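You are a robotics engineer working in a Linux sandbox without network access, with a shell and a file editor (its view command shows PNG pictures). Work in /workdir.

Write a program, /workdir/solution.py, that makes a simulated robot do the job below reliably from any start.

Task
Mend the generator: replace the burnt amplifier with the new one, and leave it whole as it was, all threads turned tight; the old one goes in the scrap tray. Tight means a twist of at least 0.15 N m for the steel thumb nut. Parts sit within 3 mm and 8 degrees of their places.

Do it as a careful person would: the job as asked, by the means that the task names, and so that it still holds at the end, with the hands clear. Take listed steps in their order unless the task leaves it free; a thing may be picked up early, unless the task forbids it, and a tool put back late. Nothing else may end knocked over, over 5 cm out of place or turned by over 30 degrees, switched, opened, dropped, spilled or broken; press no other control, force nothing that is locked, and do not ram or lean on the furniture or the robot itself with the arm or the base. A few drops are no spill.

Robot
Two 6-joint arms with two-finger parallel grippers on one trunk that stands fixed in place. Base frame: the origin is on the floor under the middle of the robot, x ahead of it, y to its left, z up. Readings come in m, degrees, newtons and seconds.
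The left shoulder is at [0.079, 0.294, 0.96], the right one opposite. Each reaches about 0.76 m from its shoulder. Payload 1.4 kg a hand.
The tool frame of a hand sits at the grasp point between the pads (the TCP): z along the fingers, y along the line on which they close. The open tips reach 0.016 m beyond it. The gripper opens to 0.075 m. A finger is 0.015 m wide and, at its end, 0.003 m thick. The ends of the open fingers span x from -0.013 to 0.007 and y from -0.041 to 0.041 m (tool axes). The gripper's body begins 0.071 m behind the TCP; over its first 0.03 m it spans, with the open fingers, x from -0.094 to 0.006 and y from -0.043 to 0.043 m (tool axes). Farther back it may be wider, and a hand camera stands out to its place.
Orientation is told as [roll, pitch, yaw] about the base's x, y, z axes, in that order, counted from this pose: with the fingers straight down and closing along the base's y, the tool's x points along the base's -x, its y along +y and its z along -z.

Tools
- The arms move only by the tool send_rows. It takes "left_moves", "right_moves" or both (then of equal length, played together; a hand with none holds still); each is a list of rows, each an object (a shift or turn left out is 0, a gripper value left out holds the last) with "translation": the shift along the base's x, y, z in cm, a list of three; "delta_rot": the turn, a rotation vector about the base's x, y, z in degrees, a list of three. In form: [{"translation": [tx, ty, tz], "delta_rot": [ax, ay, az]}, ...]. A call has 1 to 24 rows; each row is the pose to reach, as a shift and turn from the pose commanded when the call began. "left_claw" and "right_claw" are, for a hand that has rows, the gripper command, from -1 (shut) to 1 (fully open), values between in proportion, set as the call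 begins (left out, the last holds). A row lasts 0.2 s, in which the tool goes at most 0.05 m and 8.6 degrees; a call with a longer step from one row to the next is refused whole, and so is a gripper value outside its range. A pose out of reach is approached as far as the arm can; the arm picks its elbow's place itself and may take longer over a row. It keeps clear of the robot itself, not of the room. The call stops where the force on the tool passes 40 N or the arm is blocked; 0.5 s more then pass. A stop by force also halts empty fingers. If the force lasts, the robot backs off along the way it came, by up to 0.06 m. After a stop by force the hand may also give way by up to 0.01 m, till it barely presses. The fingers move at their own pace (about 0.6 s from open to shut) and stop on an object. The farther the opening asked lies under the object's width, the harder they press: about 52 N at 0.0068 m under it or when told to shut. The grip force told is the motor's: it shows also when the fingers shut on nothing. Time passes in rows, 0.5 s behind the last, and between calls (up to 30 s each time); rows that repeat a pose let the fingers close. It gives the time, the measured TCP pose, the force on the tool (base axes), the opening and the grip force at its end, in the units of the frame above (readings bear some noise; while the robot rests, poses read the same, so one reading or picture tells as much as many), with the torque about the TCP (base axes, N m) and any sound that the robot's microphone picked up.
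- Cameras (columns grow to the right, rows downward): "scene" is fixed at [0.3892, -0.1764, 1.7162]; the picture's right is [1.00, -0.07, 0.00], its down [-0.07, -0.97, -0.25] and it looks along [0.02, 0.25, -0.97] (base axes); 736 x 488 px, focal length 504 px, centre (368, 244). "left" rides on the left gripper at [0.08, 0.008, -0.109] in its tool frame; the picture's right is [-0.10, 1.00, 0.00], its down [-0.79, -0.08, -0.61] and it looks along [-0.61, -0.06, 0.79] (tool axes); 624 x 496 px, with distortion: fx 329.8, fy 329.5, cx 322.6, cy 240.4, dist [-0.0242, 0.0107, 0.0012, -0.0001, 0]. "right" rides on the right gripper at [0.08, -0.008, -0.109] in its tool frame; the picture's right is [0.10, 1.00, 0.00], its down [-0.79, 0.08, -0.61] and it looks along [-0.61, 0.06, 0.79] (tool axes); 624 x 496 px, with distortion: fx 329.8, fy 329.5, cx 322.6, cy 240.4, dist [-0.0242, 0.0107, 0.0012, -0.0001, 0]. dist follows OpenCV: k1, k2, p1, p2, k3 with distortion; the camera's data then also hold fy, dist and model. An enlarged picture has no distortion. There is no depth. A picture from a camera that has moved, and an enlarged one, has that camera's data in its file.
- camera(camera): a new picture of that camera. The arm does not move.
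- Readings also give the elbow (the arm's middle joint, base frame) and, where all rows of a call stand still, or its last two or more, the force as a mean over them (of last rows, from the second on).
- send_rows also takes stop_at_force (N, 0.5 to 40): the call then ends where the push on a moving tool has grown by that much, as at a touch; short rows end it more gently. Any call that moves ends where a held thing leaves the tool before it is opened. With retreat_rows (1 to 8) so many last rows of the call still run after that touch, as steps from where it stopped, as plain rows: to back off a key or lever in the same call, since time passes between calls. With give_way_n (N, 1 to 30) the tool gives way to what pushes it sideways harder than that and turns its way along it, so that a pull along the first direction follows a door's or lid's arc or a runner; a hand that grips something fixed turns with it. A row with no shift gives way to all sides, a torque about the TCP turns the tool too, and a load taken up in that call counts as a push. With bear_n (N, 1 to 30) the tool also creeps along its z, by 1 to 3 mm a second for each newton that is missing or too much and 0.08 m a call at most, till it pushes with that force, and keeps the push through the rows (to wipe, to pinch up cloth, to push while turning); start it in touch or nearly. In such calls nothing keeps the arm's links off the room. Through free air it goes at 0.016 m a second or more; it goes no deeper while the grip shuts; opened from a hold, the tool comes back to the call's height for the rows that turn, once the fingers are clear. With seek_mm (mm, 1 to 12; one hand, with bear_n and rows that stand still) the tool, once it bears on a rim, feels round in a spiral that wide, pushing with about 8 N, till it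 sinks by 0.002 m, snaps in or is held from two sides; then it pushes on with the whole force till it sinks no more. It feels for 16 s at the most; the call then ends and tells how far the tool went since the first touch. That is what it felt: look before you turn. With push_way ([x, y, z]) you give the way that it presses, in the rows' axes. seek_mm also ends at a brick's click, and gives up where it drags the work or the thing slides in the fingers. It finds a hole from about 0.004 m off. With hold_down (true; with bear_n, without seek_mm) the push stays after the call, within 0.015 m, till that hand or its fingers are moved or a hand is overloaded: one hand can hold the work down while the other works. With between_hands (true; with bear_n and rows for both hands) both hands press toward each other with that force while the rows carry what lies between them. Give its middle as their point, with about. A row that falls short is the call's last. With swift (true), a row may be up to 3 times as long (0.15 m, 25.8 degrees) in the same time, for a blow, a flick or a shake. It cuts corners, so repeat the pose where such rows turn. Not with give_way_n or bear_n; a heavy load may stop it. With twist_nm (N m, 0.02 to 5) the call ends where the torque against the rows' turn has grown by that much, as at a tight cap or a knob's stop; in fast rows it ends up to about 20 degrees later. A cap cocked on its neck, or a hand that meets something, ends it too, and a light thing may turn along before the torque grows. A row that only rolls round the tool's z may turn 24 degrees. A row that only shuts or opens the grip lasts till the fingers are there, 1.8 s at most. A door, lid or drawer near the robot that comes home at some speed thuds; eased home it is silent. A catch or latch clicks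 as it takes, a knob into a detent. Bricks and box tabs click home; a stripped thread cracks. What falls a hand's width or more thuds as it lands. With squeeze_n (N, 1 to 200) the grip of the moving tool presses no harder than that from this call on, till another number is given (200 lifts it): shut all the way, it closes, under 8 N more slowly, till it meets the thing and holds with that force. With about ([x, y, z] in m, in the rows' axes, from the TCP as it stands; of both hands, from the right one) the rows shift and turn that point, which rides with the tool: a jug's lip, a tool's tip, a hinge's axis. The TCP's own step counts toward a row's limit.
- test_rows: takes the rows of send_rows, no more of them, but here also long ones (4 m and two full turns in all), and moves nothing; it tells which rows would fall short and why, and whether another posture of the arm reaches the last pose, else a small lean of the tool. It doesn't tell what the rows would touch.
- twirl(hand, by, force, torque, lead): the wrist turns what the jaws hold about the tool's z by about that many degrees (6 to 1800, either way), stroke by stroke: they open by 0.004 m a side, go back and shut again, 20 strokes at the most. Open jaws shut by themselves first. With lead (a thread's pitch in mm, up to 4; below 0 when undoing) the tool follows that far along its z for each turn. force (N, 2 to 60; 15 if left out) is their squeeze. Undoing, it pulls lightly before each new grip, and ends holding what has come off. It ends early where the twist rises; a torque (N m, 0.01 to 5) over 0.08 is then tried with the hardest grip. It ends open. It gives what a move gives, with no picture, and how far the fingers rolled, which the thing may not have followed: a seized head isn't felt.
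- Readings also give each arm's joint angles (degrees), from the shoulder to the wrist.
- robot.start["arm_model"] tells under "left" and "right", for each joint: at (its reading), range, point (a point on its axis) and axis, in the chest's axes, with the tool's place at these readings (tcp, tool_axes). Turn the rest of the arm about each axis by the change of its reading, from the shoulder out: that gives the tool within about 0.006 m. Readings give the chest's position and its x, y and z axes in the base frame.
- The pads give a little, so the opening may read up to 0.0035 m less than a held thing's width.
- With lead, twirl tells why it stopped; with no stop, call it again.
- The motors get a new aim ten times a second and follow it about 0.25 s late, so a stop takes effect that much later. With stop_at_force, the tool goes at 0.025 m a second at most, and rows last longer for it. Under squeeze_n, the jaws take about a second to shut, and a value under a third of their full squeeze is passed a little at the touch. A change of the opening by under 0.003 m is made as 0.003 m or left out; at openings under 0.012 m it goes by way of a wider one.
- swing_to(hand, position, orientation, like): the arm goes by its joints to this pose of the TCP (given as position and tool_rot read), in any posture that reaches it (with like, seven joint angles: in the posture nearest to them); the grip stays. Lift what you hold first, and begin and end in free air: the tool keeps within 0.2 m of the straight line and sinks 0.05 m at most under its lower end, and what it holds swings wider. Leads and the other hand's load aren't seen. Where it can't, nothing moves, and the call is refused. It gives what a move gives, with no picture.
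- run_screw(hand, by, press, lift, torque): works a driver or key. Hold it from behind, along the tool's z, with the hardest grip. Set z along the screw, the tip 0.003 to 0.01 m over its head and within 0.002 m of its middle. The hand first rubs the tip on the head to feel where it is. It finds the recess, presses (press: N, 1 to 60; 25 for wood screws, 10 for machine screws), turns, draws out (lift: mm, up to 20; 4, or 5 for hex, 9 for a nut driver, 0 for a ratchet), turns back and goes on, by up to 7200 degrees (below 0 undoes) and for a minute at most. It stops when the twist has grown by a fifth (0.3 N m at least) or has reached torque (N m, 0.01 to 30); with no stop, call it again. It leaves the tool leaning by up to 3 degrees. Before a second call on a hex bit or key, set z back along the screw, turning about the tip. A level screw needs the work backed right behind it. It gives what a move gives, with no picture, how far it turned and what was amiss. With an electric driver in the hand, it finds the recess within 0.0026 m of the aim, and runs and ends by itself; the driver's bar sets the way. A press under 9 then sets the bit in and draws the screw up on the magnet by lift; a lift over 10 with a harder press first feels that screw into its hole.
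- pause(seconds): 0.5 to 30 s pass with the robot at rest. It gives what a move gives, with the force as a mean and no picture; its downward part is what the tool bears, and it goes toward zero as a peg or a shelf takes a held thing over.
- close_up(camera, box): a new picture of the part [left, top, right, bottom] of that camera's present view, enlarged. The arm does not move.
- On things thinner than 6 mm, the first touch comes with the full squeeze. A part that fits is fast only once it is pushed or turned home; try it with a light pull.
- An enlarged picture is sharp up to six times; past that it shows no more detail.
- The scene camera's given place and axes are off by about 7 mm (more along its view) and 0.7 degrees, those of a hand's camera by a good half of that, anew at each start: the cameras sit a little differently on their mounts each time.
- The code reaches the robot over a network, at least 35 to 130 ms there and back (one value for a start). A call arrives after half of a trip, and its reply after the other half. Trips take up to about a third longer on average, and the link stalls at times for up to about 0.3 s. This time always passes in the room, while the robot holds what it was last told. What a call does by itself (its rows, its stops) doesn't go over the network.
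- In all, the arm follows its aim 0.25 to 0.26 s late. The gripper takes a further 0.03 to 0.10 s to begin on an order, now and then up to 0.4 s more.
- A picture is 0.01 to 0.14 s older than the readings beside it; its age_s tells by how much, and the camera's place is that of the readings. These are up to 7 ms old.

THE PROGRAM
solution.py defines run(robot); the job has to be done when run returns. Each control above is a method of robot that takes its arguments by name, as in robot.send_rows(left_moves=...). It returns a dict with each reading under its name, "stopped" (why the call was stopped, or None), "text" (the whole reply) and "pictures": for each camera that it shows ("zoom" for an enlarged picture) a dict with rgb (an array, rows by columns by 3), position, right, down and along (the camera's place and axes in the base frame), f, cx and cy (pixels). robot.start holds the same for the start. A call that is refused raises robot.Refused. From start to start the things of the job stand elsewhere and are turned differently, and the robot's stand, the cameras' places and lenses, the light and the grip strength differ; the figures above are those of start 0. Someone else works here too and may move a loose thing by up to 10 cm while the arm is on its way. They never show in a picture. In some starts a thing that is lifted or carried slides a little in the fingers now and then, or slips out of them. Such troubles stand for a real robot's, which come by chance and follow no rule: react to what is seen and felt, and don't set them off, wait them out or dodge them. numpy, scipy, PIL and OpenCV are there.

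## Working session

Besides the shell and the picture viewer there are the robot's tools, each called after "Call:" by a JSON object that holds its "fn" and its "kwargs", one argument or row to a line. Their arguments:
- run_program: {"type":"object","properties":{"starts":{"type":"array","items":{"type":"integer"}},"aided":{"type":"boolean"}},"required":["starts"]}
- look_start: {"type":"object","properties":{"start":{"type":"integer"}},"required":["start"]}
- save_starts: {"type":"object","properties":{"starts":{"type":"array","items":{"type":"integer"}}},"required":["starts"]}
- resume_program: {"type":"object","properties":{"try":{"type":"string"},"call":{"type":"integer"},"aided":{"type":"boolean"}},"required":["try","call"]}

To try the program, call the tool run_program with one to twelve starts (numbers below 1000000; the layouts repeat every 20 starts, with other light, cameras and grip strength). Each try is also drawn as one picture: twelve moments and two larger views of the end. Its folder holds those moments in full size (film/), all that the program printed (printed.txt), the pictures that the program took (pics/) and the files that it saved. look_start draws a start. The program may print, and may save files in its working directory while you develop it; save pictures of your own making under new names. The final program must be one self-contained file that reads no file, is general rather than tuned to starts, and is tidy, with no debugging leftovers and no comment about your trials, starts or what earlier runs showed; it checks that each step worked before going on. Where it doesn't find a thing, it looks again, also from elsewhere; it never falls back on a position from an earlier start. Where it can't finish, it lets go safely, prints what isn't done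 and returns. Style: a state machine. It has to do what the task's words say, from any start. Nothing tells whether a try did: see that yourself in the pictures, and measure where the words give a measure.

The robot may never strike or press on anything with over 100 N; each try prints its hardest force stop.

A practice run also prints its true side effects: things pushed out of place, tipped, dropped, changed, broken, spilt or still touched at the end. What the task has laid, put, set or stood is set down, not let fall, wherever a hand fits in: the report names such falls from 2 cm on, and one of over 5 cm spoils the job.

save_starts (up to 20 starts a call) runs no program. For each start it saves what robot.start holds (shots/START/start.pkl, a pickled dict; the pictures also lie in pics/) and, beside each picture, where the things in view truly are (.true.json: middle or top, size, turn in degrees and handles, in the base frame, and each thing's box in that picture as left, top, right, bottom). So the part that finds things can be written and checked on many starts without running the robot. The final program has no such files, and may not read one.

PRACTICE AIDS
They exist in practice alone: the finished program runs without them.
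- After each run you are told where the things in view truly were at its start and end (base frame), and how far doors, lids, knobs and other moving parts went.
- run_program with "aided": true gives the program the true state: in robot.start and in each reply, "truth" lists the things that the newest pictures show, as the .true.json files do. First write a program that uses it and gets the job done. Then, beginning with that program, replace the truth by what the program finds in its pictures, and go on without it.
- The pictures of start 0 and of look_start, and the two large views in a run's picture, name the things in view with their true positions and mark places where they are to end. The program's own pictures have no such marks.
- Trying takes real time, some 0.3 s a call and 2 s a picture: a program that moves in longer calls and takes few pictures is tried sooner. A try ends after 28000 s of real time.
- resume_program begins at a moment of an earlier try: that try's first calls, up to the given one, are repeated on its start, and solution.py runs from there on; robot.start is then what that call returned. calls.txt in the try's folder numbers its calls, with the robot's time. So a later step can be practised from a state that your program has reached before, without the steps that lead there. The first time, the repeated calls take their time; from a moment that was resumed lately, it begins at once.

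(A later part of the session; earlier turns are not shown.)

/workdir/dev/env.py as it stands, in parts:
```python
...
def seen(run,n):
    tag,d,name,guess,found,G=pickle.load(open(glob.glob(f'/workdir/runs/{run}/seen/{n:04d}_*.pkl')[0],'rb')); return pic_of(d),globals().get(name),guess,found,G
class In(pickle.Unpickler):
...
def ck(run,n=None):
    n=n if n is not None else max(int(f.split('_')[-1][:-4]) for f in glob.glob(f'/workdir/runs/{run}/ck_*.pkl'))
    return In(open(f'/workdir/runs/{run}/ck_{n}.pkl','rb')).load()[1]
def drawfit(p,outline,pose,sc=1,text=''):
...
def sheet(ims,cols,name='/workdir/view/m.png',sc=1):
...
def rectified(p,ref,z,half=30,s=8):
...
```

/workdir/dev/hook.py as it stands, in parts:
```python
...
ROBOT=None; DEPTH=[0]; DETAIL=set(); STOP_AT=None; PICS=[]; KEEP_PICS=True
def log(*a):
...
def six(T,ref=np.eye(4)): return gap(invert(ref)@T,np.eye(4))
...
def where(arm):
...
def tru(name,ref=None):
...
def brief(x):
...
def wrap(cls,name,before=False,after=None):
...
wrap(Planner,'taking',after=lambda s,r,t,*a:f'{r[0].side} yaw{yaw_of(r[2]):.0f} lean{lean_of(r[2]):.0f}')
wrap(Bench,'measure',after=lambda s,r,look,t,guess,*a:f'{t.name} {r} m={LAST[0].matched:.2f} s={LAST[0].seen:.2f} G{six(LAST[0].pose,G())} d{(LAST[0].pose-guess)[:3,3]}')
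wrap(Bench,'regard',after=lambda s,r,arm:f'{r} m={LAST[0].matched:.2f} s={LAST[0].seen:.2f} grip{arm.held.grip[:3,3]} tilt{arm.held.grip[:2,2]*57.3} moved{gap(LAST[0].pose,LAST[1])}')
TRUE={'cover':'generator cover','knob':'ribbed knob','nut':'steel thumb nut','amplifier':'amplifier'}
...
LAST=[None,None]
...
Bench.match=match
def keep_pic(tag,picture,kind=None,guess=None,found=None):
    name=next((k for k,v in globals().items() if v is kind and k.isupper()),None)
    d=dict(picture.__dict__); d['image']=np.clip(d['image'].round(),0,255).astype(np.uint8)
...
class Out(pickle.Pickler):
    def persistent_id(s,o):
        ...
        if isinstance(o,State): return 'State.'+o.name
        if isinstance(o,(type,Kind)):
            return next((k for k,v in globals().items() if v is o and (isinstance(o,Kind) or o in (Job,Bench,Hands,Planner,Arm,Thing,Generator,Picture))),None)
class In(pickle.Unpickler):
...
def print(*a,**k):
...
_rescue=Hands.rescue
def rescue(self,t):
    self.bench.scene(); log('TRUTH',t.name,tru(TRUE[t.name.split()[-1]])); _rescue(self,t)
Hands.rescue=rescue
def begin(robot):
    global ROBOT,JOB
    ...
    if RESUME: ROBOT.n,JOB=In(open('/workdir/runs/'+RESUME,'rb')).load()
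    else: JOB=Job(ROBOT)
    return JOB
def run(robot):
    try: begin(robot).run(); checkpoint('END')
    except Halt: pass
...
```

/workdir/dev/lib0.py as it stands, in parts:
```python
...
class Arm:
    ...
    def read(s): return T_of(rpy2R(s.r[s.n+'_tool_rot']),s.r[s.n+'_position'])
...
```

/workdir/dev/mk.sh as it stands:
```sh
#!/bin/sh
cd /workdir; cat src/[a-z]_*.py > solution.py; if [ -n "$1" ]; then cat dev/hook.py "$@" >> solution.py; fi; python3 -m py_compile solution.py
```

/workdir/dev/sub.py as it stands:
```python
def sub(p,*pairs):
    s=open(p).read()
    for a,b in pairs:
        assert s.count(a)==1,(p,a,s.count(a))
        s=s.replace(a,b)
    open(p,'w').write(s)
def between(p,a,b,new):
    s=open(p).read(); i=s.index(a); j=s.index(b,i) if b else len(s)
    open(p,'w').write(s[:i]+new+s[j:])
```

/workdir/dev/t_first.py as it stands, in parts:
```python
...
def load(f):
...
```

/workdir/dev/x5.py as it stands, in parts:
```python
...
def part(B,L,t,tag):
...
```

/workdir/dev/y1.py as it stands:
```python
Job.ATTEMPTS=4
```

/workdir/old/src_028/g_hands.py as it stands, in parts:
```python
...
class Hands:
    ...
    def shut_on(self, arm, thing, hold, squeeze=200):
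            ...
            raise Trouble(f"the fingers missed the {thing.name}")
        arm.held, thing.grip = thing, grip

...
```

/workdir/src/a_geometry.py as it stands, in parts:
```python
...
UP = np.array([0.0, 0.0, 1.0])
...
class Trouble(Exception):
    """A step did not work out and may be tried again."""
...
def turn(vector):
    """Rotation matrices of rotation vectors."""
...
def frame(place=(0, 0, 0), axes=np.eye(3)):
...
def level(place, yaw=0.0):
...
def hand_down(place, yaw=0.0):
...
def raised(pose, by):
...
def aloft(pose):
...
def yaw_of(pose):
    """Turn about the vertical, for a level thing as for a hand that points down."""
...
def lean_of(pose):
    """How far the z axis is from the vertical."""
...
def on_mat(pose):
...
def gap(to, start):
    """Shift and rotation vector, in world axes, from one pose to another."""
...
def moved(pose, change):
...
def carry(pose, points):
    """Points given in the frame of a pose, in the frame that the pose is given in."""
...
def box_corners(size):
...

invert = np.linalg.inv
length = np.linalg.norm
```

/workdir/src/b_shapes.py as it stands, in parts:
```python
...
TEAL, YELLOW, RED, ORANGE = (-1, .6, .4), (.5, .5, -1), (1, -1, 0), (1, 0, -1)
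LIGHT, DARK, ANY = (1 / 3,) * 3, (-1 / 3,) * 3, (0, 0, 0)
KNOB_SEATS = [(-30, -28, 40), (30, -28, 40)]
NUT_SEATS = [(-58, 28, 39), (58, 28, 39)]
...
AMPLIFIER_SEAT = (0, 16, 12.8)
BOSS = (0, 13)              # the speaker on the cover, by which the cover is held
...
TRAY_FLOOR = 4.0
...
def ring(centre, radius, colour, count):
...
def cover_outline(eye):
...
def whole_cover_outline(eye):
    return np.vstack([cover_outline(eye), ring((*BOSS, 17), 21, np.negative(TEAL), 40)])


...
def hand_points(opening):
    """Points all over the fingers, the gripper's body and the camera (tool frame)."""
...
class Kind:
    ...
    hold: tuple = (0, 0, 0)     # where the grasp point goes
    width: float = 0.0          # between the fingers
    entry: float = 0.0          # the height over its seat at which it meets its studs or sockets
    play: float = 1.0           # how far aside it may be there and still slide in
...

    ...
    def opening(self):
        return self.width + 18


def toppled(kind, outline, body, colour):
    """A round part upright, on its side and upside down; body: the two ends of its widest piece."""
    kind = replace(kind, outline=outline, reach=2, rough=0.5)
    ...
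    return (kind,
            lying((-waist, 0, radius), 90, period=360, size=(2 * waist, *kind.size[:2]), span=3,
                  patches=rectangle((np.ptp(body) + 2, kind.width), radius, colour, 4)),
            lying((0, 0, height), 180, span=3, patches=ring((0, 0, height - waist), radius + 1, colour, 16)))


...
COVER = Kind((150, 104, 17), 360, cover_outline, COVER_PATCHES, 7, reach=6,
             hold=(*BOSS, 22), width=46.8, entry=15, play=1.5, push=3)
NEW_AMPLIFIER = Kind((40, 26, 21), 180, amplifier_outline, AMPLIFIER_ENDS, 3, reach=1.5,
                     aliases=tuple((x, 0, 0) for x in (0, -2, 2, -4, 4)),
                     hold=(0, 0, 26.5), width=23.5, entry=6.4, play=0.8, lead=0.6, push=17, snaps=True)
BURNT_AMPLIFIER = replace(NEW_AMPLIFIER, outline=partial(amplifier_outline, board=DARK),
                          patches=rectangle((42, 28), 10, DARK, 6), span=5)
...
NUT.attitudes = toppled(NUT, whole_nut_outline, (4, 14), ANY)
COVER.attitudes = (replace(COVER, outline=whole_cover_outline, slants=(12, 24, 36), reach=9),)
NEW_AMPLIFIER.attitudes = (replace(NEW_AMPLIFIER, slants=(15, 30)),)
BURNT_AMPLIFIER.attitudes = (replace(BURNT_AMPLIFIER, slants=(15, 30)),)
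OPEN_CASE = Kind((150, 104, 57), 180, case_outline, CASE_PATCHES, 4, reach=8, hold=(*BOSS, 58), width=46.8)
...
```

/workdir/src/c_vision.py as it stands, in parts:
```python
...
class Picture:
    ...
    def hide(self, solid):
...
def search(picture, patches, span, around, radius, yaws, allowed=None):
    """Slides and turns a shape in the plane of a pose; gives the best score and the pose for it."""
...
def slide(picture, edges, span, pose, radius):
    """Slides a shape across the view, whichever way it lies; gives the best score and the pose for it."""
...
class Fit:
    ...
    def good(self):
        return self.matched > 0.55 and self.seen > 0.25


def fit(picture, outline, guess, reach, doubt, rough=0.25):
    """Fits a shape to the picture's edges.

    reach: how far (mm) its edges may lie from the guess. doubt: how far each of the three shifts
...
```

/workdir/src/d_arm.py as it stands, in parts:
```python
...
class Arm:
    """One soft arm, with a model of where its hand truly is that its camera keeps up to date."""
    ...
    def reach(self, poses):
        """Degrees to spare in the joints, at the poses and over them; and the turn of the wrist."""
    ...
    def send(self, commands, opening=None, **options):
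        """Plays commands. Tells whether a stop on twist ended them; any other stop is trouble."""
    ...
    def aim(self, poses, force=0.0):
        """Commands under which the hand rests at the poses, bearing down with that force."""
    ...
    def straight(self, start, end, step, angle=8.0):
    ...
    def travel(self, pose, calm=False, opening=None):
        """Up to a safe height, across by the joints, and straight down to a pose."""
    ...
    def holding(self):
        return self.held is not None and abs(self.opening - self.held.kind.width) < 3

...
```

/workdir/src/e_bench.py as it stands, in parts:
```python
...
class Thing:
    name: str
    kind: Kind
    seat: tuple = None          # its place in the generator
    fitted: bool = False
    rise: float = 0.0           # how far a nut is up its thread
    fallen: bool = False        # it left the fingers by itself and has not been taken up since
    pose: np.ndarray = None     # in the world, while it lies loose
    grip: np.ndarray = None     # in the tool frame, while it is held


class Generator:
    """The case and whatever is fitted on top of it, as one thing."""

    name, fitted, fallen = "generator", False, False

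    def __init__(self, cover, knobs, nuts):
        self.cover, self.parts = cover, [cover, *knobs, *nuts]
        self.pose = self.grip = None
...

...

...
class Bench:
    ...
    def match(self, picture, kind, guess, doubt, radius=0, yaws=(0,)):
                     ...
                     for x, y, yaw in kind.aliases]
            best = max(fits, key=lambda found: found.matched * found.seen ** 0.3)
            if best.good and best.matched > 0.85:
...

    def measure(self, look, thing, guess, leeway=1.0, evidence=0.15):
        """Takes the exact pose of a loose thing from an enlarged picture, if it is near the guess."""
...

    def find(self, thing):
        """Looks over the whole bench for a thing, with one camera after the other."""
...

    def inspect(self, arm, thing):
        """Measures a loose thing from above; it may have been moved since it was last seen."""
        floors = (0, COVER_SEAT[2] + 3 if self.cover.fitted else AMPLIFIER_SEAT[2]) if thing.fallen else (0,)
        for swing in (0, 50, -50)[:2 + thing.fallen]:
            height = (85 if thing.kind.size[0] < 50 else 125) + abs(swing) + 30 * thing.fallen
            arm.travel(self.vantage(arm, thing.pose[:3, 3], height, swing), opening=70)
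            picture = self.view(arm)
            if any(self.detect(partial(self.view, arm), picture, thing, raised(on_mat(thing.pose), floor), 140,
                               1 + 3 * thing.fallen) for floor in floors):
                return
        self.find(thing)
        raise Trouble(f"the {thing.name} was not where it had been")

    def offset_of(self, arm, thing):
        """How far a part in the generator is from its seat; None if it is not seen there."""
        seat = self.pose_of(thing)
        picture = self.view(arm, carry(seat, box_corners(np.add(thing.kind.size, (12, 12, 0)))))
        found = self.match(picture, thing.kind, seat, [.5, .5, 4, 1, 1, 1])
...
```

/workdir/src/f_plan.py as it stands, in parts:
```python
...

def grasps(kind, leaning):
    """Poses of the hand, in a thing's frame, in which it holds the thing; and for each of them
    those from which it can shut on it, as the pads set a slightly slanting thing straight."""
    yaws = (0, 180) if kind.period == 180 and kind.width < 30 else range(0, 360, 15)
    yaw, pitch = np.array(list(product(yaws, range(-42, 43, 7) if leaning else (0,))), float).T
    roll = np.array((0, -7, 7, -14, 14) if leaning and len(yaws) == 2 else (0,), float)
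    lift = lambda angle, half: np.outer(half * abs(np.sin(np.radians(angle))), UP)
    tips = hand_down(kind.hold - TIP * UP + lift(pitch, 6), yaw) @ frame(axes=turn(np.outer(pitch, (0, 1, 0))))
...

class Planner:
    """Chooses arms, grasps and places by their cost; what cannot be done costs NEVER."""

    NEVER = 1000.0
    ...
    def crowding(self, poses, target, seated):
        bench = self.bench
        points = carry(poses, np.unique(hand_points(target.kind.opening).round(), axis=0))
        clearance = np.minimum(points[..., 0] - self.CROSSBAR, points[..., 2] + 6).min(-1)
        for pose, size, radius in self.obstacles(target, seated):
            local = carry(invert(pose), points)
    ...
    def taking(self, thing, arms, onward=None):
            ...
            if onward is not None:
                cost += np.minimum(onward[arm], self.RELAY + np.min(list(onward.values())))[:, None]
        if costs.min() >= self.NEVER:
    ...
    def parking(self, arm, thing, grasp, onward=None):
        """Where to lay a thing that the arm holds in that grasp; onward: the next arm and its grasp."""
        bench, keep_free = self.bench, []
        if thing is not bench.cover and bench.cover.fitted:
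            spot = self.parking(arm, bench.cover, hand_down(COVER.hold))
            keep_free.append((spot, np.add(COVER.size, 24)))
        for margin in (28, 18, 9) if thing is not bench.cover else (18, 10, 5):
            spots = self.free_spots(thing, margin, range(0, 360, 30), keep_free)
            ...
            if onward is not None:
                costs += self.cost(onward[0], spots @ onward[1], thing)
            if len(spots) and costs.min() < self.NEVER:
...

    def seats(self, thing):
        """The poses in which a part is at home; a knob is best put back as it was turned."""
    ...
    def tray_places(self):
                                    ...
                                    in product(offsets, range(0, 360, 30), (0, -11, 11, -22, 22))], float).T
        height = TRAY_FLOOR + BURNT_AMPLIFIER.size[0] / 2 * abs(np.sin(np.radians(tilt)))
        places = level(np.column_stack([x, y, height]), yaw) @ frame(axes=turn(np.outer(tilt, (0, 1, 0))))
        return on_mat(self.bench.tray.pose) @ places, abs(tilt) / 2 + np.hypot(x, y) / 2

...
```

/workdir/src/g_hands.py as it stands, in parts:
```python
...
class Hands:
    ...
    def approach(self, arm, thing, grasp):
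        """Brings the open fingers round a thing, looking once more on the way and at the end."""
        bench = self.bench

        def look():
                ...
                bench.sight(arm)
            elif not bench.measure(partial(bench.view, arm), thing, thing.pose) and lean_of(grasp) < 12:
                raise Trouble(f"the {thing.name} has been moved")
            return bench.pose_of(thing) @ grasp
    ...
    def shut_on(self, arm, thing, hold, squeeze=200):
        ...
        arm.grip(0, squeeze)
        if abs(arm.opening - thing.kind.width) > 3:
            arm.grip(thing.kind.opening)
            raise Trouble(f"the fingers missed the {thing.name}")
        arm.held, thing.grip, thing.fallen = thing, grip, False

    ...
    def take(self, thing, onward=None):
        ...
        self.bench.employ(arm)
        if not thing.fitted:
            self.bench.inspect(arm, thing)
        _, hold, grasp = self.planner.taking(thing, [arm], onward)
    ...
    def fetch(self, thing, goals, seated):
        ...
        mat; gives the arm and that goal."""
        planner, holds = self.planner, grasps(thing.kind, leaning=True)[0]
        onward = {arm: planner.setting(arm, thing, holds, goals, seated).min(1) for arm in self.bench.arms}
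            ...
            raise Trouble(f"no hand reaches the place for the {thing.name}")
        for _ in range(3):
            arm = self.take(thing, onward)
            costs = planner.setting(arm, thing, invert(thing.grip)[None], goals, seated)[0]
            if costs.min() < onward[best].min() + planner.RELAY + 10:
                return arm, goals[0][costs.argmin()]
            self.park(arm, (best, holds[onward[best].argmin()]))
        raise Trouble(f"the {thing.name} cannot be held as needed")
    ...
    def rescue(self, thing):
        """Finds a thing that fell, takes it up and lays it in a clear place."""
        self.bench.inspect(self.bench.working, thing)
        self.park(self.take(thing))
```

```bash
cd /workdir && cat > /tmp/e.py <<'E'
exec(open('dev/sub.py').read())
sub('src/b_shapes.py',
("slants=(12, 24, 36), reach=9),)","slants=(12, 24, 36), likeness=0.7),)"),
("(replace(NEW_AMPLIFIER, slants=(15, 30)),)","(replace(NEW_AMPLIFIER, slants=(15, 30), likeness=0.65),)"),
("(replace(BURNT_AMPLIFIER, slants=(15, 30)),)","(replace(BURNT_AMPLIFIER, slants=(15, 30), likeness=0.65),)"))
sub('src/e_bench.py',
("    kind: Kind\n","    make: Kind\n"),
("    fallen: bool = False        # it left the fingers by itself and has not been taken up since\n",
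"    fallen: bool = False        # it left the fingers by itself and has not been set upright since\n"
"    attitude: Kind = None       # how it lies then, once that has been seen\n"),
("    grip: np.ndarray = None     # in the tool frame, while it is held\n",
'''    grip: np.ndarray = None     # in the tool frame, while it is held

    @property
    def kind(self):
        return self.attitude or self.make

    @property
    def lost(self):
        return self.fallen and self.attitude is None
'''),
('''name, fitted, fallen = "generator", False, False''','''name, fitted, fallen, lost = "generator", False, False, False'''))
between('src/e_bench.py','    def measure(self','    def find(self','''    def recognise(self, picture, kinds, guess):
        """The best fit, and its kind, for a thing that lies in an unknown way on the floor at the guess."""
        fits = []
        for kind in kinds:
            slants = [0 * UP] + [slant * turn(way * UP)[0] for slant, way in product(kind.slants, range(0, 360, 45))]
            poses = frame(axes=turn(slants))[:, None] @ level((0, 0, 0), np.arange(0, kind.period or 1, 10))
            starts = []
            for pose in frame(guess[:3, 3]) @ resting(poses.reshape(-1, 4, 4), kind.size):
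                eye = carry(invert(pose), [picture.pose[:3, 3]])[0]
                edges, span = (kind.patches, kind.span) if kind.slants else (kind.outline(eye), 1)
                starts.append(slide(picture, edges, span, pose, 8 * span))
            starts.sort(key=lambda start: -start[0])
            doubt = [10, 10, 10, 10, 10, 10] if kind.slants else [10, 10, 3, 3, 3, 10]
            fits += [(self.match(picture, kind, pose, doubt), kind) for _, pose in starts[:10]]
        return max(fits, key=lambda pair: pair[0].merit)

    def measure(self, look, thing, guess, leeway=1.0, evidence=0.15):
        """Takes the exact pose of a loose thing from an enlarged picture, if it is near the guess.

        Gives the share of its edges that match; it was found if that is over its kind's likeness.
        """
        kind = thing.kind
        picture = look(carry(guess, box_corners(np.add(kind.size, (16, 16, 0)) * (1 + thing.lost / 4))))
        if thing.lost:
            found, kind = self.recognise(picture, kind.attitudes, guess)
        else:
            found = self.match(picture, kind, guess, leeway * np.array([5, 5, 3, .7, .7, 6]), 8, range(-9, 10, 3))
        matched = found.matched * (found.matched * found.seen > evidence)
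        if matched > kind.likeness and thing.fallen:
            thing.pose, thing.attitude = found.pose, kind
        elif matched > kind.likeness:
            thing.pose = level(found.pose[:3, 3], yaw_of(found.pose))
        return matched

    def detect(self, look, picture, thing, around, radius, leeway=1.0):
        """Searches a picture for a loose thing, and checks the likeliest places enlarged.

        The search is in the plane of the given pose: on the mat, or else on top of the generator.
        """
        kinds, rejected, generator = thing.kind.attitudes if thing.lost else [thing.kind], [], self.generator
        if around[2, 3] > TRAY_FLOOR:
            region = self.footprint(generator.pose, OPEN_CASE.size)
            others = [part for part in generator.parts if part.fitted and part.kind is thing.kind]
        else:
            region = self.beyond_mat() < (90 if thing.lost else 30)
            floors = (self.tray, self.cover) if thing.lost or thing is self.burnt else ()
            others = [other for other in self.standing(but=thing)
                      if other not in floors and not (thing.lost and thing is self.cover)]
        picture = copy(picture)
        picture.hidden = picture.hidden.copy()
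        for other in others:
            picture.hide(carry(self.pose_of(other), box_corners(other.kind.size)))

        def allowed(places):
            apart = [length(places - place, axis=-1) > thing.kind.size[1] / 2 for place in rejected]
            return np.all([self.lookup(region, places), *apart], 0)

        while len(rejected) < 5:
            score, guess = max((search(picture, kind.patches, kind.span, around, radius,
                                       np.arange(-kind.period / 2, kind.period / 2 + 1, 6), allowed)
                                for kind in kinds), key=lambda result: result[0])
            if score < 0.22:
                break
            if self.measure(look, thing, guess, leeway, 0.4) > thing.kind.likeness and not thing.lost:
                return True
            rejected.append(guess[:3, 3])
        return False

''')
between('src/e_bench.py','    def inspect(self','    def offset_of(self','''    def inspect(self, arm, thing):
        """Measures a loose thing from above; it may have been moved since it was last seen."""
        top = AMPLIFIER_SEAT[2] if thing in (self.burnt, self.new) else NUT_SEATS[0][2]
        for swing in (0, 50, -50)[:2 + thing.lost]:
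            height = (85 if thing.kind.size[0] < 50 else 125) + abs(swing) + 30 * thing.lost
            arm.travel(self.vantage(arm, thing.pose[:3, 3], height, swing), opening=70)
            picture = self.view(arm)
            if any(self.detect(partial(self.view, arm), picture, thing, raised(on_mat(thing.pose), floor), 140)
                   for floor in (0, top)[:1 + thing.lost]):
                return
        if thing.kind.attitudes and not thing.lost:
            thing.fallen = True
        else:
            self.find(thing)
        raise Trouble(f"the {thing.name} was not where it had been")

''')
sub('src/e_bench.py',("max(fits, key=lambda found: found.matched * found.seen ** 0.3)","max(fits, key=lambda found: found.merit)"))
sub('src/c_vision.py',('''        return self.matched > 0.55 and self.seen > 0.25
''','''        return self.matched > 0.55 and self.seen > 0.25

    @property
    def merit(self):
        return self.matched * self.seen ** 0.3
'''))
sub('src/a_geometry.py',('''

invert = np''','''

def resting(pose, size):
    """The pose, raised or lowered till a box of that size just touches the floor."""
    return raised(pose, -carry(pose, box_corners(size))[..., 2].min(-1))


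invert = np'''))
sub('src/f_plan.py',
("(0, 180) if kind.period == 180 and kind.width < 30","(0, 180) if kind.period and kind.width < 30"),
('''

class Planner:''','''

def tips_over(kind, holds):
    """Whether, from each hold, a hand that swings through the vertical turns a toppled thing towards standing."""
    return (lean_of(holds) > 34) & ((holds[..., 0, 2] < 0) | (kind.tilt == 180))


class Planner:'''),
('''        points = carry(poses, np.unique(hand_points(target.kind.opening).round(), axis=0))
        clearance = np.minimum(points[..., 0] - self.CROSSBAR, points[..., 2] + 6).min(-1)
''','''        hand = np.unique(hand_points(target.kind.opening).round(), axis=0)
        points = carry(poses, hand)
        over_mat = points[..., 2] + 7 - 0.08 * length(hand, axis=1)
        clearance = np.minimum(points[..., 0] - self.CROSSBAR, over_mat).min(-1)
'''),
("costs += self.cost(onward[0], spots @ onward[1], thing)","costs += np.minimum(self.cost(onward[0], spots @ onward[1], thing), self.NEVER / 2)"),
('''    def seats(self, thing):''','''    def tipping(self, arm, thing):
        """Where and how to lay a toppled thing: nearly a quarter turn nearer to standing if it is held
        so, and such that it can be taken for the next one."""
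        kind, hold = thing.kind, invert(thing.grip)
        axis = np.cross(hold[:3, 2], -UP)
        for lean in (42, 35) if tips_over(kind, hold) else ():
            tipped = resting(frame(axes=turn(axis / length(axis) * (lean_of(hold) + lean))), kind.size)
            with suppress(Trouble):
                return self.parking(arm, thing, tipped @ hold, (arm, hold) if kind.tilt == 180 else None) @ tipped
        holds = grasps(kind, leaning=True)[0]
        return self.parking(arm, thing, hold, (arm, holds[tips_over(kind, holds)][0]))

    def seats(self, thing):'''),
('''        height = TRAY_FLOOR + BURNT_AMPLIFIER.size[0] / 2 * abs(np.sin(np.radians(tilt)))
        places = level(np.column_stack([x, y, height]), yaw) @ frame(axes=turn(np.outer(tilt, (0, 1, 0))))
''','''        tipped = resting(frame(axes=turn(np.outer(tilt, (0, 1, 0)))), BURNT_AMPLIFIER.size)
        places = level(np.column_stack([x, y, 0 * x + TRAY_FLOOR]), yaw) @ tipped
'''))
sub('src/g_hands.py',
('''            elif not bench.measure(partial(bench.view, arm), thing, thing.pose) and lean_of(grasp) < 12:
''','''            elif bench.measure(partial(bench.view, arm), thing, thing.pose, 1 + 2 * thing.fallen) < likeness:
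'''),
('''at the end."""
        bench = self.bench
''','''at the end."""
        bench, likeness = self.bench, thing.kind.likeness if lean_of(grasp) < 12 else 0.25
'''),
("arm.held, thing.grip, thing.fallen = thing, grip, False","arm.held, thing.grip = thing, grip"),
("        if not thing.fitted:\n            self.bench.inspect(arm, thing)","        if not thing.fitted and not thing.fallen:\n            self.bench.inspect(arm, thing)"),
('''        """Finds a thing that fell, takes it up and lays it in a clear place."""
        self.bench.inspect(self.bench.working, thing)
        self.park(self.take(thing))
''','''        """Finds a thing that fell and stands it in a clear place, by quarter turns if it has toppled."""
        bench, planner = self.bench, self.planner
        for _ in range(6):
            thing.attitude = None
            bench.inspect(bench.working, thing)
            if not thing.kind.tilt:
                self.park(self.take(thing))
                thing.fallen, thing.attitude = False, None
                return
            holds = grasps(thing.kind, leaning=True)[0]
            onward = np.where(tips_over(thing.kind, holds), 2 * (42 - lean_of(holds)), planner.NEVER)
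            arm = self.take(thing, dict.fromkeys(bench.arms, onward))
            self.lay(arm, planner.tipping(arm, thing))
        raise Trouble(f"the {thing.name} does not stand up")
'''))
E
python3 /tmp/e.py; dev/mk.sh dev/y1.py
cat > /tmp/a.py <<'E'
exec(open('/workdir/dev/env.py').read())
b=Bench.__new__(Bench); ims=[]
for n in (201,209,212,220,222,226,229,231):
    p,k,g,f,G=seen('033_start50',n); t0=time.time()
    F,kind=b.recognise(p,COVER.attitudes,g*np.array([[1]*4,[1]*4,[1,1,1,0],[1]*4]))
    print(n,f'{F.matched:.2f} {F.seen:.2f}',gap(invert(G)@F.pose,np.eye(4)),round(time.time()-t0,1)); ims.append(drawfit(p,kind.outline,F.pose,1,str(n)))
for n in (269,272,275):
    p,k,g,f,G=seen('034_start58',n); t0=time.time()
    F,kind=b.recognise(p,NEW_AMPLIFIER.attitudes,G@level((-14,-15,39)))
    print(n,f'{F.matched:.2f} {F.seen:.2f}',gap(invert(G)@F.pose,np.eye(4)),round(time.time()-t0,1)); ims.append(drawfit(p,kind.outline,F.pose,1,str(n)))
sheet(ims,4,sc=.55)
for n,c in ((178,(-52,-16)),(200,(17,-18)),(203,(17,-18)),(206,(17,-18)),(222,(-41,-10)),(225,(-41,-10)),(228,(-41,-10)),(244,(58,-9)),(247,(58,-9)),(250,(58,-9))):
    p,k,g,f,G=seen('034_start58',n); t0=time.time()
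    F,kind=b.recognise(p,k.attitudes,G@level((c[0]+3,c[1]-3,39)))
    print(n,kind.tilt,f'{F.matched:.2f} {F.seen:.2f}',gap(invert(G)@F.pose,np.eye(4)),round(time.time()-t0,1))
E
python3 /tmp/a.py
```

```text
201 0.73 0.79 [-72.3  69.8  25.2 -29.7  -4.9  18.3] 1.6
209 0.72 0.84 [-72.9  71.4  26.3 -29.   -4.5  18.9] 1.5
212 0.75 1.00 [-71.9  69.3  26.4 -29.7  -4.9  18.2] 1.6
220 0.79 1.00 [-73.3  70.4  26.6 -29.1  -4.7  18.7] 1.5
222 0.43 0.84 [-71.7  64.2  29.7 -24.1  -5.   18. ] 1.6
226 0.77 0.99 [-72.4  69.3  26.5 -29.5  -4.8  18.3] 1.7
229 0.77 1.00 [-72.5  69.2  26.1 -29.8  -4.8  18.2] 1.6
231 0.66 0.85 [-73.9  70.2  25.  -26.7  -2.1  17.2] 1.5
269 0.81 1.00 [ -8.4  -8.9  47.5  17.1 -26.9  63. ] 0.9
272 0.88 1.00 [ -9.1  -7.5  46.9  17.  -26.1  63.4] 1.0
275 0.84 1.00 [ -9.6  -6.5  53.8  17.2 -29.4  63.5] 0.9
178 180 1.00 1.00 [-51.8 -15.4  39.1   0.1  -0.9  45.6] 0.2
200 90 0.86 1.00 [ 16.1 -16.3  39.    1.1   2.1 -56.2] 0.2
203 90 0.84 1.00 [ 15.6 -15.7  39.5   0.    0.  122.6] 0.2
206 90 0.89 1.00 [ 18.3 -19.2  38.2   0.6  -0.3 122.9] 0.2
222 90 0.64 1.00 [ -39.6  -10.7   38.4    0.4    0.1 -157.8] 0.2
225 90 0.67 1.00 [ -41.5   -8.5   40.2    0.7    0.2 -157. ] 0.3
228 90 0.90 1.00 [ -40.2   -9.9   40.8    0.2   -0.  -157.7] 0.2
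244 180 0.97 1.00 [58.9 -9.  38.7  0.5 -0.3 45.6] 0.2
247 180 0.91 1.00 [58.7 -8.6 39.4  0.8 -0.3 45.6] 0.2
250 180 0.99 1.00 [ 59.8 -11.1  39.7  -0.3   0.6  45.6] 0.3
```

View /workdir/view/m.png

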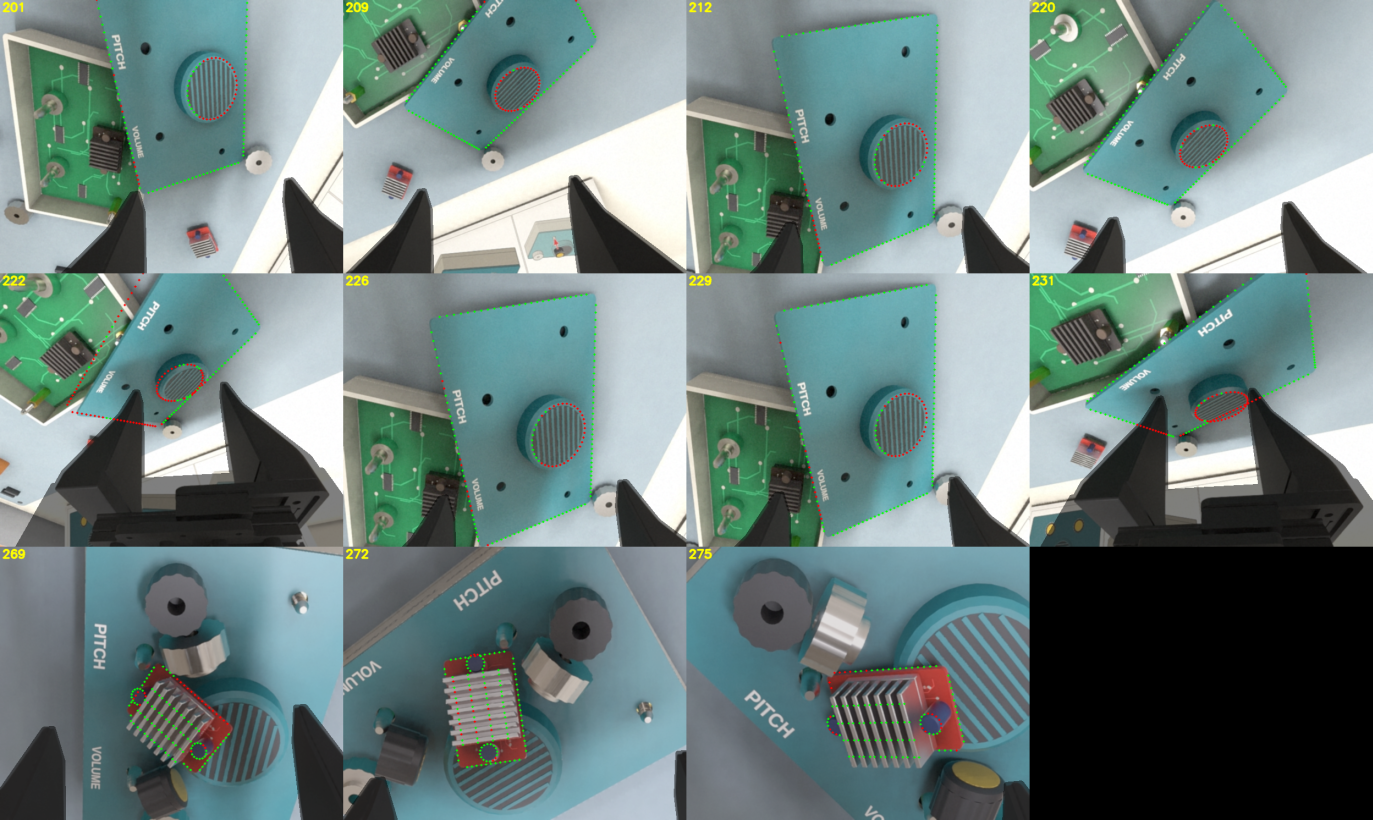

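```bash
cd /workdir && cat > /tmp/a.py <<'E'
exec(open('/workdir/dev/env.py').read())
b=Bench.__new__(Bench); ims=[]
for n in (201,209,212,220):
    p,k,g,f,G=seen('033_start50',n)
    F,kind=b.recognise(p,COVER.attitudes,g*np.array([[1]*4,[1]*4,[1,1,1,0],[1]*4]))
    ims.append(rectified(p,F.pose@frame((0,13,0)),17,30,7))
    ims.append(rectified(p,F.pose@frame((44,0,0)),3,42,5))
sheet(ims,4,sc=.8)
E
python3 /tmp/a.py
```

```text
(no output)
```

View /workdir/view/m.png

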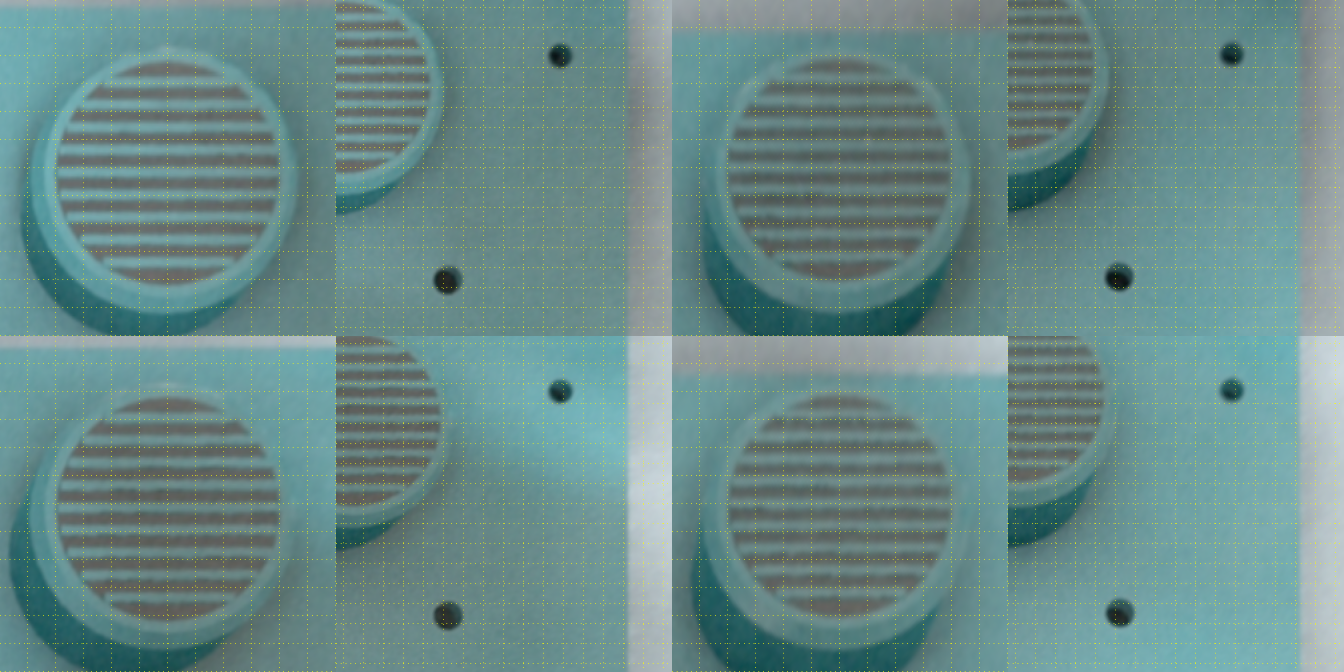

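```bash
cd /workdir && cat > /tmp/e.py <<'E'
exec(open('dev/sub.py').read())
sub('src/b_shapes.py',
("    return np.vstack([cover_outline(eye), ring((*BOSS, 17), 21, np.negative(TEAL), 40)])",
"""    holes = [ring((x, y, 3), radius, ANY, 8) for seats, radius in ((KNOB_SEATS, 3.5), (NUT_SEATS, 3))
             for x, y, _ in seats]
    return np.vstack([cover_outline(eye), *holes])"""))
sub('dev/hook.py',
("""wrap(Bench,'measure',after=lambda s,r,look,t,guess,*a:f'{t.name} {r} m={LAST[0].matched:.2f} s={LAST[0].seen:.2f} G{six(LAST[0].pose,G())} d{(LAST[0].pose-guess)[:3,3]}')""",
"""wrap(Bench,'measure',after=lambda s,r,look,t,guess,*a:f'{t.name} {"lost" if t.lost else t.kind.tilt if t.fallen else r>t.kind.likeness} m={LAST[0].matched:.2f} s={LAST[0].seen:.2f} G{six(LAST[0].pose,G())} d{(LAST[0].pose-guess)[:3,3]}')"""),
("def keep_pic(tag,picture,kind=None,guess=None,found=None):\n    name=next((k for k,v in globals().items() if v is kind and k.isupper()),None)",
"""_recognise=Bench.recognise
def recognise(self,picture,kinds,guess):
    global KEEP_PICS
    KEEP_PICS=False; f,kind=_recognise(self,picture,kinds,guess); KEEP_PICS=True; LAST[:]=f,guess; keep_pic('match',picture,kind,guess,f); return f,kind
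Bench.recognise=recognise
_detect=Bench.detect
def detect(self,look,picture,thing,around,*a):
    if thing.lost: keep_pic('whole',picture,thing.make,around,None)
    return _detect(self,look,picture,thing,around,*a)
Bench.detect=detect
def kind_name(kind):
    ks={k:v for k,v in globals().items() if isinstance(v,Kind) and k.isupper()}
    ks.update({f'{k}.attitudes[{i}]':a for k,v in ks.items() for i,a in enumerate(v.attitudes)})
    return next((k for k,v in ks.items() if v is kind),None)
def keep_pic(tag,picture,kind=None,guess=None,found=None):
    name=kind_name(kind)"""),
("        if isinstance(o,(type,Kind)):\n","        if isinstance(o,Kind): return kind_name(o)\n        if isinstance(o,type):\n"),
("    else: JOB=Job(ROBOT)\n","    else: JOB=Job(ROBOT)\n    for t in JOB.bench.things:\n        if 'kind' in t.__dict__: t.make=t.__dict__.pop('kind')\n"),
("    self.bench.scene(); log('TRUTH',t.name,tru(TRUE[t.name.split()[-1]])); _rescue(self,t)","    _rescue(self,t); log('RESCUED',t.name)"),
("def begin(robot):","""_inspect=Bench.inspect
def inspect(self,arm,t):
    lost=t.lost
    try: _inspect(self,arm,t)
    finally:
        if lost: log('TRUTH',t.name,tru('burnt amplifier' if t is self.burnt else TRUE[t.name.split()[-1]]))
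Bench.inspect=inspect
wrap(Planner,'tipping',after=lambda s,r,arm,t:f'tip{np.degrees(np.arccos(r[2,2])):.0f} hand {brief(r@invert(t.grip))}')
def begin(robot):"""))
sub('dev/env.py',("globals().get(name),guess","eval(name or 'None'),guess"),
("    return In(open(f'/workdir/runs/{run}/ck_{n}.pkl','rb')).load()[1]","    J=In(open(f'/workdir/runs/{run}/ck_{n}.pkl','rb')).load()[1]\n    for t in J.bench.things:\n        if 'kind' in t.__dict__: t.make=t.__dict__.pop('kind')\n    return J"))
E
python3 /tmp/e.py; dev/mk.sh dev/y1.py; nproc
cat > dev/t_tip.py <<'E'
exec(open('/workdir/dev/env.py').read())
from multiprocessing import Pool
def one(run):
    n=[int(l.split()[0][1:]) for l in open(f'/workdir/runs/{run}/log.txt') if '===== LIFT_COVER' in l][0]
    J=ck(run,n); b=J.bench; P=J.hands.planner; rng=np.random.default_rng(int(run[-2:])); out=[]
    for k in range(4):
        t=(b.knobs[0],b.nuts[1])[k%2]; keep=t.pose; t.fallen=True; tilt=(90,180)[k//2]; t.attitude=t.make.attitudes[tilt//90]
        sp=P.free_spots(t,3,range(0,360,10)); sp=sp[length(sp[:,:2,3]-b.generator.pose[:2,3],axis=1)<190]; t.pose=sp[rng.integers(len(sp))]
        s=f'{t.name[-3:]}{tilt}:'; t0=time.time()
        try:
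          for r in range(6):
            if not t.kind.tilt: break
            holds=grasps(t.kind,True)[0]; onward=np.where(tips_over(t.kind,holds),2*(42-lean_of(holds)),P.NEVER)
            arm,hold,grasp=P.taking(t,b.arms,dict.fromkeys(b.arms,onward)); b.working=arm
            t.grip=invert(hold); place=P.tipping(arm,t); tip=np.degrees(np.arccos(place[2,2])); t.grip=None
            s+=f' {arm.side[0]}{lean_of(hold):.0f}>{tip:.0f}'
            if tip>5:
                top=place[:3,:3]@turn((0,t.kind.tilt,0))[:,2]; t.attitude=t.make.attitudes[t.kind.tilt//90-1]
                t.pose=level(carry(place,[(0,0,8)])[0]*(1,1,0),np.degrees(np.arctan2(top[1],top[0])))
            else: t.pose=place
        except Trouble as e: s+=' '+str(e)
        out.append(s+f' ({time.time()-t0:.0f}s)'); t.fallen=False; t.attitude=None; t.pose=keep
    return run+' '+' | '.join(out)
with Pool(4) as p:
    for r in p.imap(one,[os.path.basename(d) for d in sorted(glob.glob('/workdir/runs/033_start*'))]): print(r,flush=True)
E
OMP_NUM_THREADS=1 python3 dev/t_tip.py
```

```text
2
033_start42 nob90: l0>nan l0>nan l0>nan l0>nan l0>nan l0>nan (9s) | nut90: l0>0 l0>0 l0>0 l0>0 l0>0 l0>0 (9s) | nob180: l42>84 l42>77 (7s) | nut180: l42>84 l35>70 (6s)
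033_start46 nob90: no hand can get at the pitch knob (0s) | nut90: l0>0 l42>77 (7s) | nob180: l0>0 l0>0 l0>0 l0>0 l0>0 l0>0 (15s) | nut180: l0>0 l42>84 l0>0 l0>0 l0>0 l0>0 (12s)
033_start50 nob90: l0>0 l42>77 (7s) | nut90: l42>77 (6s) | nob180: l42>84 l42>77 (8s) | nut180: l42>84 l42>77 (8s)
033_start51 nob90: l42>77 (6s) | nut90: l0>0 l0>0 l0>0 l0>0 l0>0 l0>0 (10s) | nob180: l42>84 l42>77 (9s) | nut180: l42>84 l0>0 l0>0 l0>0 l0>0 l0>0 (11s)
033_start52 nob90: l0>0 l42>77 (7s) | nut90: l0>0 l0>0 l0>0 l0>0 l0>0 l0>0 (10s) | nob180: l0>0 l42>84 l0>0 l42>77 (11s) | nut180: l42>84 l42>77 (7s)
033_start53 nob90: l42>77 (6s) | nut90: l42>77 (6s) | nob180: l42>84 l42>77 (10s) | nut180: l0>0 l42>84 l42>77 (12s)
033_start54 nob90: l14>0 l35>77 (3s) | nut90: l0>0 l0>0 l0>0 l0>0 l0>0 l0>0 (8s) | nob180: l7>0 l0>0 l42>84 l21>0 l35>77 (9s) | nut180: no hand can get at the right nut (0s)
033_start55 nob90: l0>0 l42>77 (7s) | nut90: l0>0 l0>0 l0>0 l0>0 l0>0 l0>0 (10s) | nob180: l42>84 l42>77 (7s) | nut180: l42>84 l0>0 l0>0 l0>0 l0>0 l0>0 (10s)
033_start56 nob90: there is no room for the cover (4s) | nut90: l42>77 (5s) | nob180: l42>84 l0>0 l0>0 l0>0 l0>0 l0>0 (9s) | nut180: l42>84 l0>0 l0>0 l0>0 l0>0 l0>0 (7s)
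033_start57 nob90: r0>0 r42>77 (6s) | nut90: no hand can get at the right nut (0s) | nob180: no hand can get at the pitch knob (0s) | nut180: r42>84 l42>77 (5s)
033_start58 nob90: no hand can get at the pitch knob (0s) | nut90: l14>0 l0>0 l0>0 l0>0 l0>0 l0>0 (11s) | nob180: l42>84 l0>0 l42>77 (6s) | nut180: l42>84 l0>0 l42>77 (4s)
033_start59 nob90: l0>0 l0>0 l0>0 l0>0 l0>0 l0>0 (9s) | nut90: l7>0 l0>0 l0>0 l0>0 l0>0 l0>0 (5s) | nob180: l42>84 l0>0 l0>0 l0>0 l0>0 l0>0 (5s) | nut180: l0>0 l42>84 l42>77 (4s)/workdir/dev/t_tip.py:15: RuntimeWarning: invalid value encountered in arccos
  t.grip=invert(hold); place=P.tipping(arm,t); tip=np.degrees(np.arccos(place[2,2])); t.grip=None
```

```bash
cd /workdir && cat > /tmp/e.py <<'E'
exec(open('dev/sub.py').read())
sub('src/b_shapes.py',
("    width: float = 0.0          # between the fingers\n",
"    yaws: tuple = tuple(range(0, 360, 15))      # from which the fingers can shut on it\n"
"    width: float = 0.0          # between the fingers\n"
"    slack: float = 3.0          # by how much it may be narrower\n"),
("""        return self.width + 18
""","""        return self.width + 18

    def fills(self, opening):
        return -self.slack < opening - self.width < 3
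"""),
("size=(2 * waist, *kind.size[:2]), span=3,\n","size=(2 * waist, *kind.size[:2]), span=3,\n                  yaws=(0, 90, 180, 270), slack=kind.width - np.ptp(body) + 3,\n"),
("hold=(0, 0, 26.5), width=23.5, entry=6.4, play=0.8, lead=0.6, push=17, snaps=True)",
"hold=(0, 0, 26.5), yaws=(0, 180), width=23.5,\n                     entry=6.4, play=0.8, lead=0.6, push=17, snaps=True)"))
sub('src/d_arm.py',("abs(self.opening - self.held.kind.width) < 3","self.held.kind.fills(self.opening)"))
sub('src/f_plan.py',
('''those from which it can shut on it, as the pads set a slightly slanting thing straight."""
    yaws = (0, 180) if kind.period and kind.width < 30 else range(0, 360, 15)
    yaw, pitch = np.array(list(product(yaws, range(-42, 43, 7) if leaning else (0,))), float).T
    roll = np.array((0, -7, 7, -14, 14) if leaning and len(yaws) == 2 else (0,), float)
''','''those from which it can shut on it, which may also lean a little sideways."""
    yaw, pitch = np.array(list(product(kind.yaws, range(-42, 43, 7))), float).T
    roll = np.array((0, -7, 7, -14, 14) if len(kind.yaws) <= 4 else (0,), float)
'''),
("def grasps(kind, leaning):","def grasps(kind):"),
("grasps(thing.kind, leaning=True)","grasps(thing.kind)"),
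("    return (lean_of(holds) > 34) & ((holds[..., 0, 2] < 0) | (kind.tilt == 180))","    return (holds[..., 0, 2] < -0.5) | (lean_of(holds) > 30) & (kind.tilt == 180)"),
("cost += np.minimum(onward[arm], self.RELAY + np.min(list(onward.values())))[:, None]","cost += onward[arm][:, None]"),
('''            spot = self.parking(arm, bench.cover, hand_down(COVER.hold))
            keep_free.append((spot, np.add(COVER.size, 24)))
''','''            with suppress(Trouble):
                keep_free.append((self.parking(arm, bench.cover, hand_down(COVER.hold)), np.add(COVER.size, 24)))
'''),
('''        holds = grasps(kind, leaning=True)[0]
        return self.parking(arm, thing, hold, (arm, holds[tips_over(kind, holds)][0]))
''','''        holds = grasps(kind)[0]
        return self.parking(arm, thing, hold, (arm, holds[tips_over(kind, holds)]))
'''),
("(arm, hold) if kind.tilt == 180 else None","(arm, hold[None]) if kind.tilt == 180 else None"),
("onward: the next arm and its grasp.","onward: the next arm and grasps for it."),
("""                costs += np.minimum(self.cost(onward[0], spots @ onward[1], thing), self.NEVER / 2)
""","""                later = self.cost(onward[0], spots[:, None] @ onward[1], thing).min(1, initial=self.NEVER / 2)
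                costs += later
"""))
sub('src/f_plan.py',("""                later = self.cost(onward[0], spots[:, None] @ onward[1], thing).min(1, initial=self.NEVER / 2)
                costs += later
""","""                costs += self.cost(onward[0], spots[:, None] @ onward[1], thing).min(1, initial=self.NEVER / 2)
"""),
("(arm, holds[tips_over(kind, holds)]))","(arm, holds[tips_over(kind, holds)][:4]))"))
sub('src/g_hands.py',
("abs(arm.opening - thing.kind.width) > 3","not thing.kind.fills(arm.opening)"),
("planner, holds = self.planner, grasps(thing.kind, leaning=True)[0]","planner, holds = self.planner, grasps(thing.kind)[0]"),
("""        for _ in range(3):
            arm = self.take(thing, onward)
""","""        by_relay = np.min(list(onward.values())) + planner.RELAY
        for _ in range(3):
            arm = self.take(thing, {arm: np.minimum(costs, by_relay) for arm, costs in onward.items()})
"""),
("(best, holds[onward[best].argmin()])","(best, holds[[onward[best].argmin()]])"),
("holds = grasps(thing.kind, leaning=True)[0]\n            onward = np.where(tips_over(thing.kind, holds), 2 * (42 - lean_of(holds)), planner.NEVER)",
"holds = grasps(thing.kind)[0]\n            onward = np.where(tips_over(thing.kind, holds), 2 * (42 - lean_of(holds)), 3 * planner.RELAY)"))
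sub('dev/t_tip.py',("grasps(t.kind,True)","grasps(t.kind)"),("P.NEVER)","3*P.RELAY)"),("np.arccos(place[2,2])","np.arccos(min(place[2,2],1))"),("Pool(4)","Pool(2)"),("s+=' '+str(e)","s+=' '+str(e)+str(gap(invert(b.generator.pose)@t.pose,np.eye(4))[[0,1,5]])+str(t.pose[:2,3])"))
sub('dev/hook.py',("np.arccos(r[2,2])","np.arccos(min(1,r[2,2]))"))
E
python3 /tmp/e.py; dev/mk.sh dev/y1.py; OMP_NUM_THREADS=1 python3 dev/t_tip.py
```

```text
033_start42 nob90: l0>0 l35>70 (3s) | nut90: l0>0 l42>77 (3s) | nob180: l42>84 l42>77 (3s) | nut180: l42>84 l35>70 (3s)
033_start46 nob90: no hand can get at the pitch knob[-91.4 -22.4 -60. ][296. 138.] (0s) | nut90: l0>0 l42>77 (5s) | nob180: r42>84 l42>77 (5s) | nut180: l42>84 r42>77 (4s)
033_start50 nob90: l0>0 l42>77 (4s) | nut90: l42>77 (2s) | nob180: l42>84 l42>77 (3s) | nut180: l42>84 l42>77 (3s)
033_start51 nob90: l42>77 (3s) | nut90: l0>0 l42>77 (4s) | nob180: l42>84 l42>77 (4s) | nut180: l42>84 l0>0 l42>77 (5s)
033_start52 nob90: l42>77 (2s) | nut90: l0>0 l35>77 (2s) | nob180: l35>77 l42>77 (3s) | nut180: l42>84 l42>77 (3s)
033_start53 nob90: l42>77 (3s) | nut90: l42>77 (3s) | nob180: l42>84 l42>77 (4s) | nut180: l42>84 l42>77 (4s)
033_start54 nob90: l14>0 l35>70 (3s) | nut90: r42>77 (2s) | nob180: l7>0 l35>77 l14>0 l42>77 (6s) | nut180: no hand can get at the right nut[-150.   -42.7 -120. ][168. 202.] (0s)
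033_start55 nob90: l0>0 l42>77 (4s) | nut90: l0>0 l42>77 (4s) | nob180: l42>84 l42>77 (3s) | nut180: l42>84 l42>77 (3s)
033_start56 nob90: r42>77 (4s) | nut90: l0>0 l42>77 (4s) | nob180: l42>84 r42>77 (5s) | nut180: r42>84 r0>0 r42>77 (9s)
033_start57 nob90: l0>0 l35>77 (2s) | nut90: no hand can get at the right nut[-156.3  -25.    40. ][168. 218.] (0s) | nob180: no hand can get at the pitch knob[-179.    -2.5   50. ][168. 250.] (0s) | nut180: l42>84 l0>0 l42>77 (4s)
033_start58 nob90: l0>0 l42>77 (5s) | nut90: l14>0 l42>77 (5s) | nob180: l42>84 l42>77 (4s) | nut180: l42>84 l42>77 (4s)
033_start59 nob90: l0>0 l42>77 (4s) | nut90: l0>0 l42>77 (4s) | nob180: l42>84 l42>77 (3s) | nut180: l42>84 l42>77 (3s)
```

```bash
cd /workdir && cat > dev/z6.py <<'E'
Job.ATTEMPTS=7; STOP_AT='FIT_COVER'
DROPPED=set(); RNG=[None]; WHICH=('knob','nut','cover','amplifier')
_travel=Arm.travel
def travel(self,pose,*a,**k):
    t=self.held
    if t is None or t.fallen or t.name in DROPPED or t.name.split()[-1] not in WHICH: return _travel(self,pose,*a,**k)
    if RNG[0] is None: RNG[0]=np.random.default_rng(int(abs(self.mount[0,3])*1e6))
    r=RNG[0]; DROPPED.add(t.name); small=t.kind.size[0]<30
    here=aloft(self.pose); way=(aloft(pose)-here)[:3,3]; u=way/length(way)
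    at=frame(way*r.uniform(0,.8))@here
    for _ in range(20):
        w=r.uniform(0,40 if small else 12)*turn(r.uniform(0,360)*UP)[0]; P=moved(at,np.r_[0,0,0,w])
        if self.reach(P[None])[0][0]>2: break
    else: P=at
    _travel(self,frame(-25*u)@P)
    try: self.send([self.aim(frame(k*u)@P) for k in (-15,-5,5,15)],t.kind.width+6)
    except Trouble: pass
    self.grip(0); log('DROP',t.name,brief(self.pose)); raise Trouble('injected')
Arm.travel=travel
_recover2=Job.recover
def recover2(self):
    if self.failures[self.state]>=6:
        for t in self.bench.things:
            if t.fallen and t.grip is None and t.kind.size[0]<30: log('GIVEN UP',t.name); t.fallen=False; t.attitude=None; self.failures[self.state]=2
    _recover2(self)
Job.recover=recover2
E
dev/mk.sh dev/z6.py
```

```text
(no output)
```

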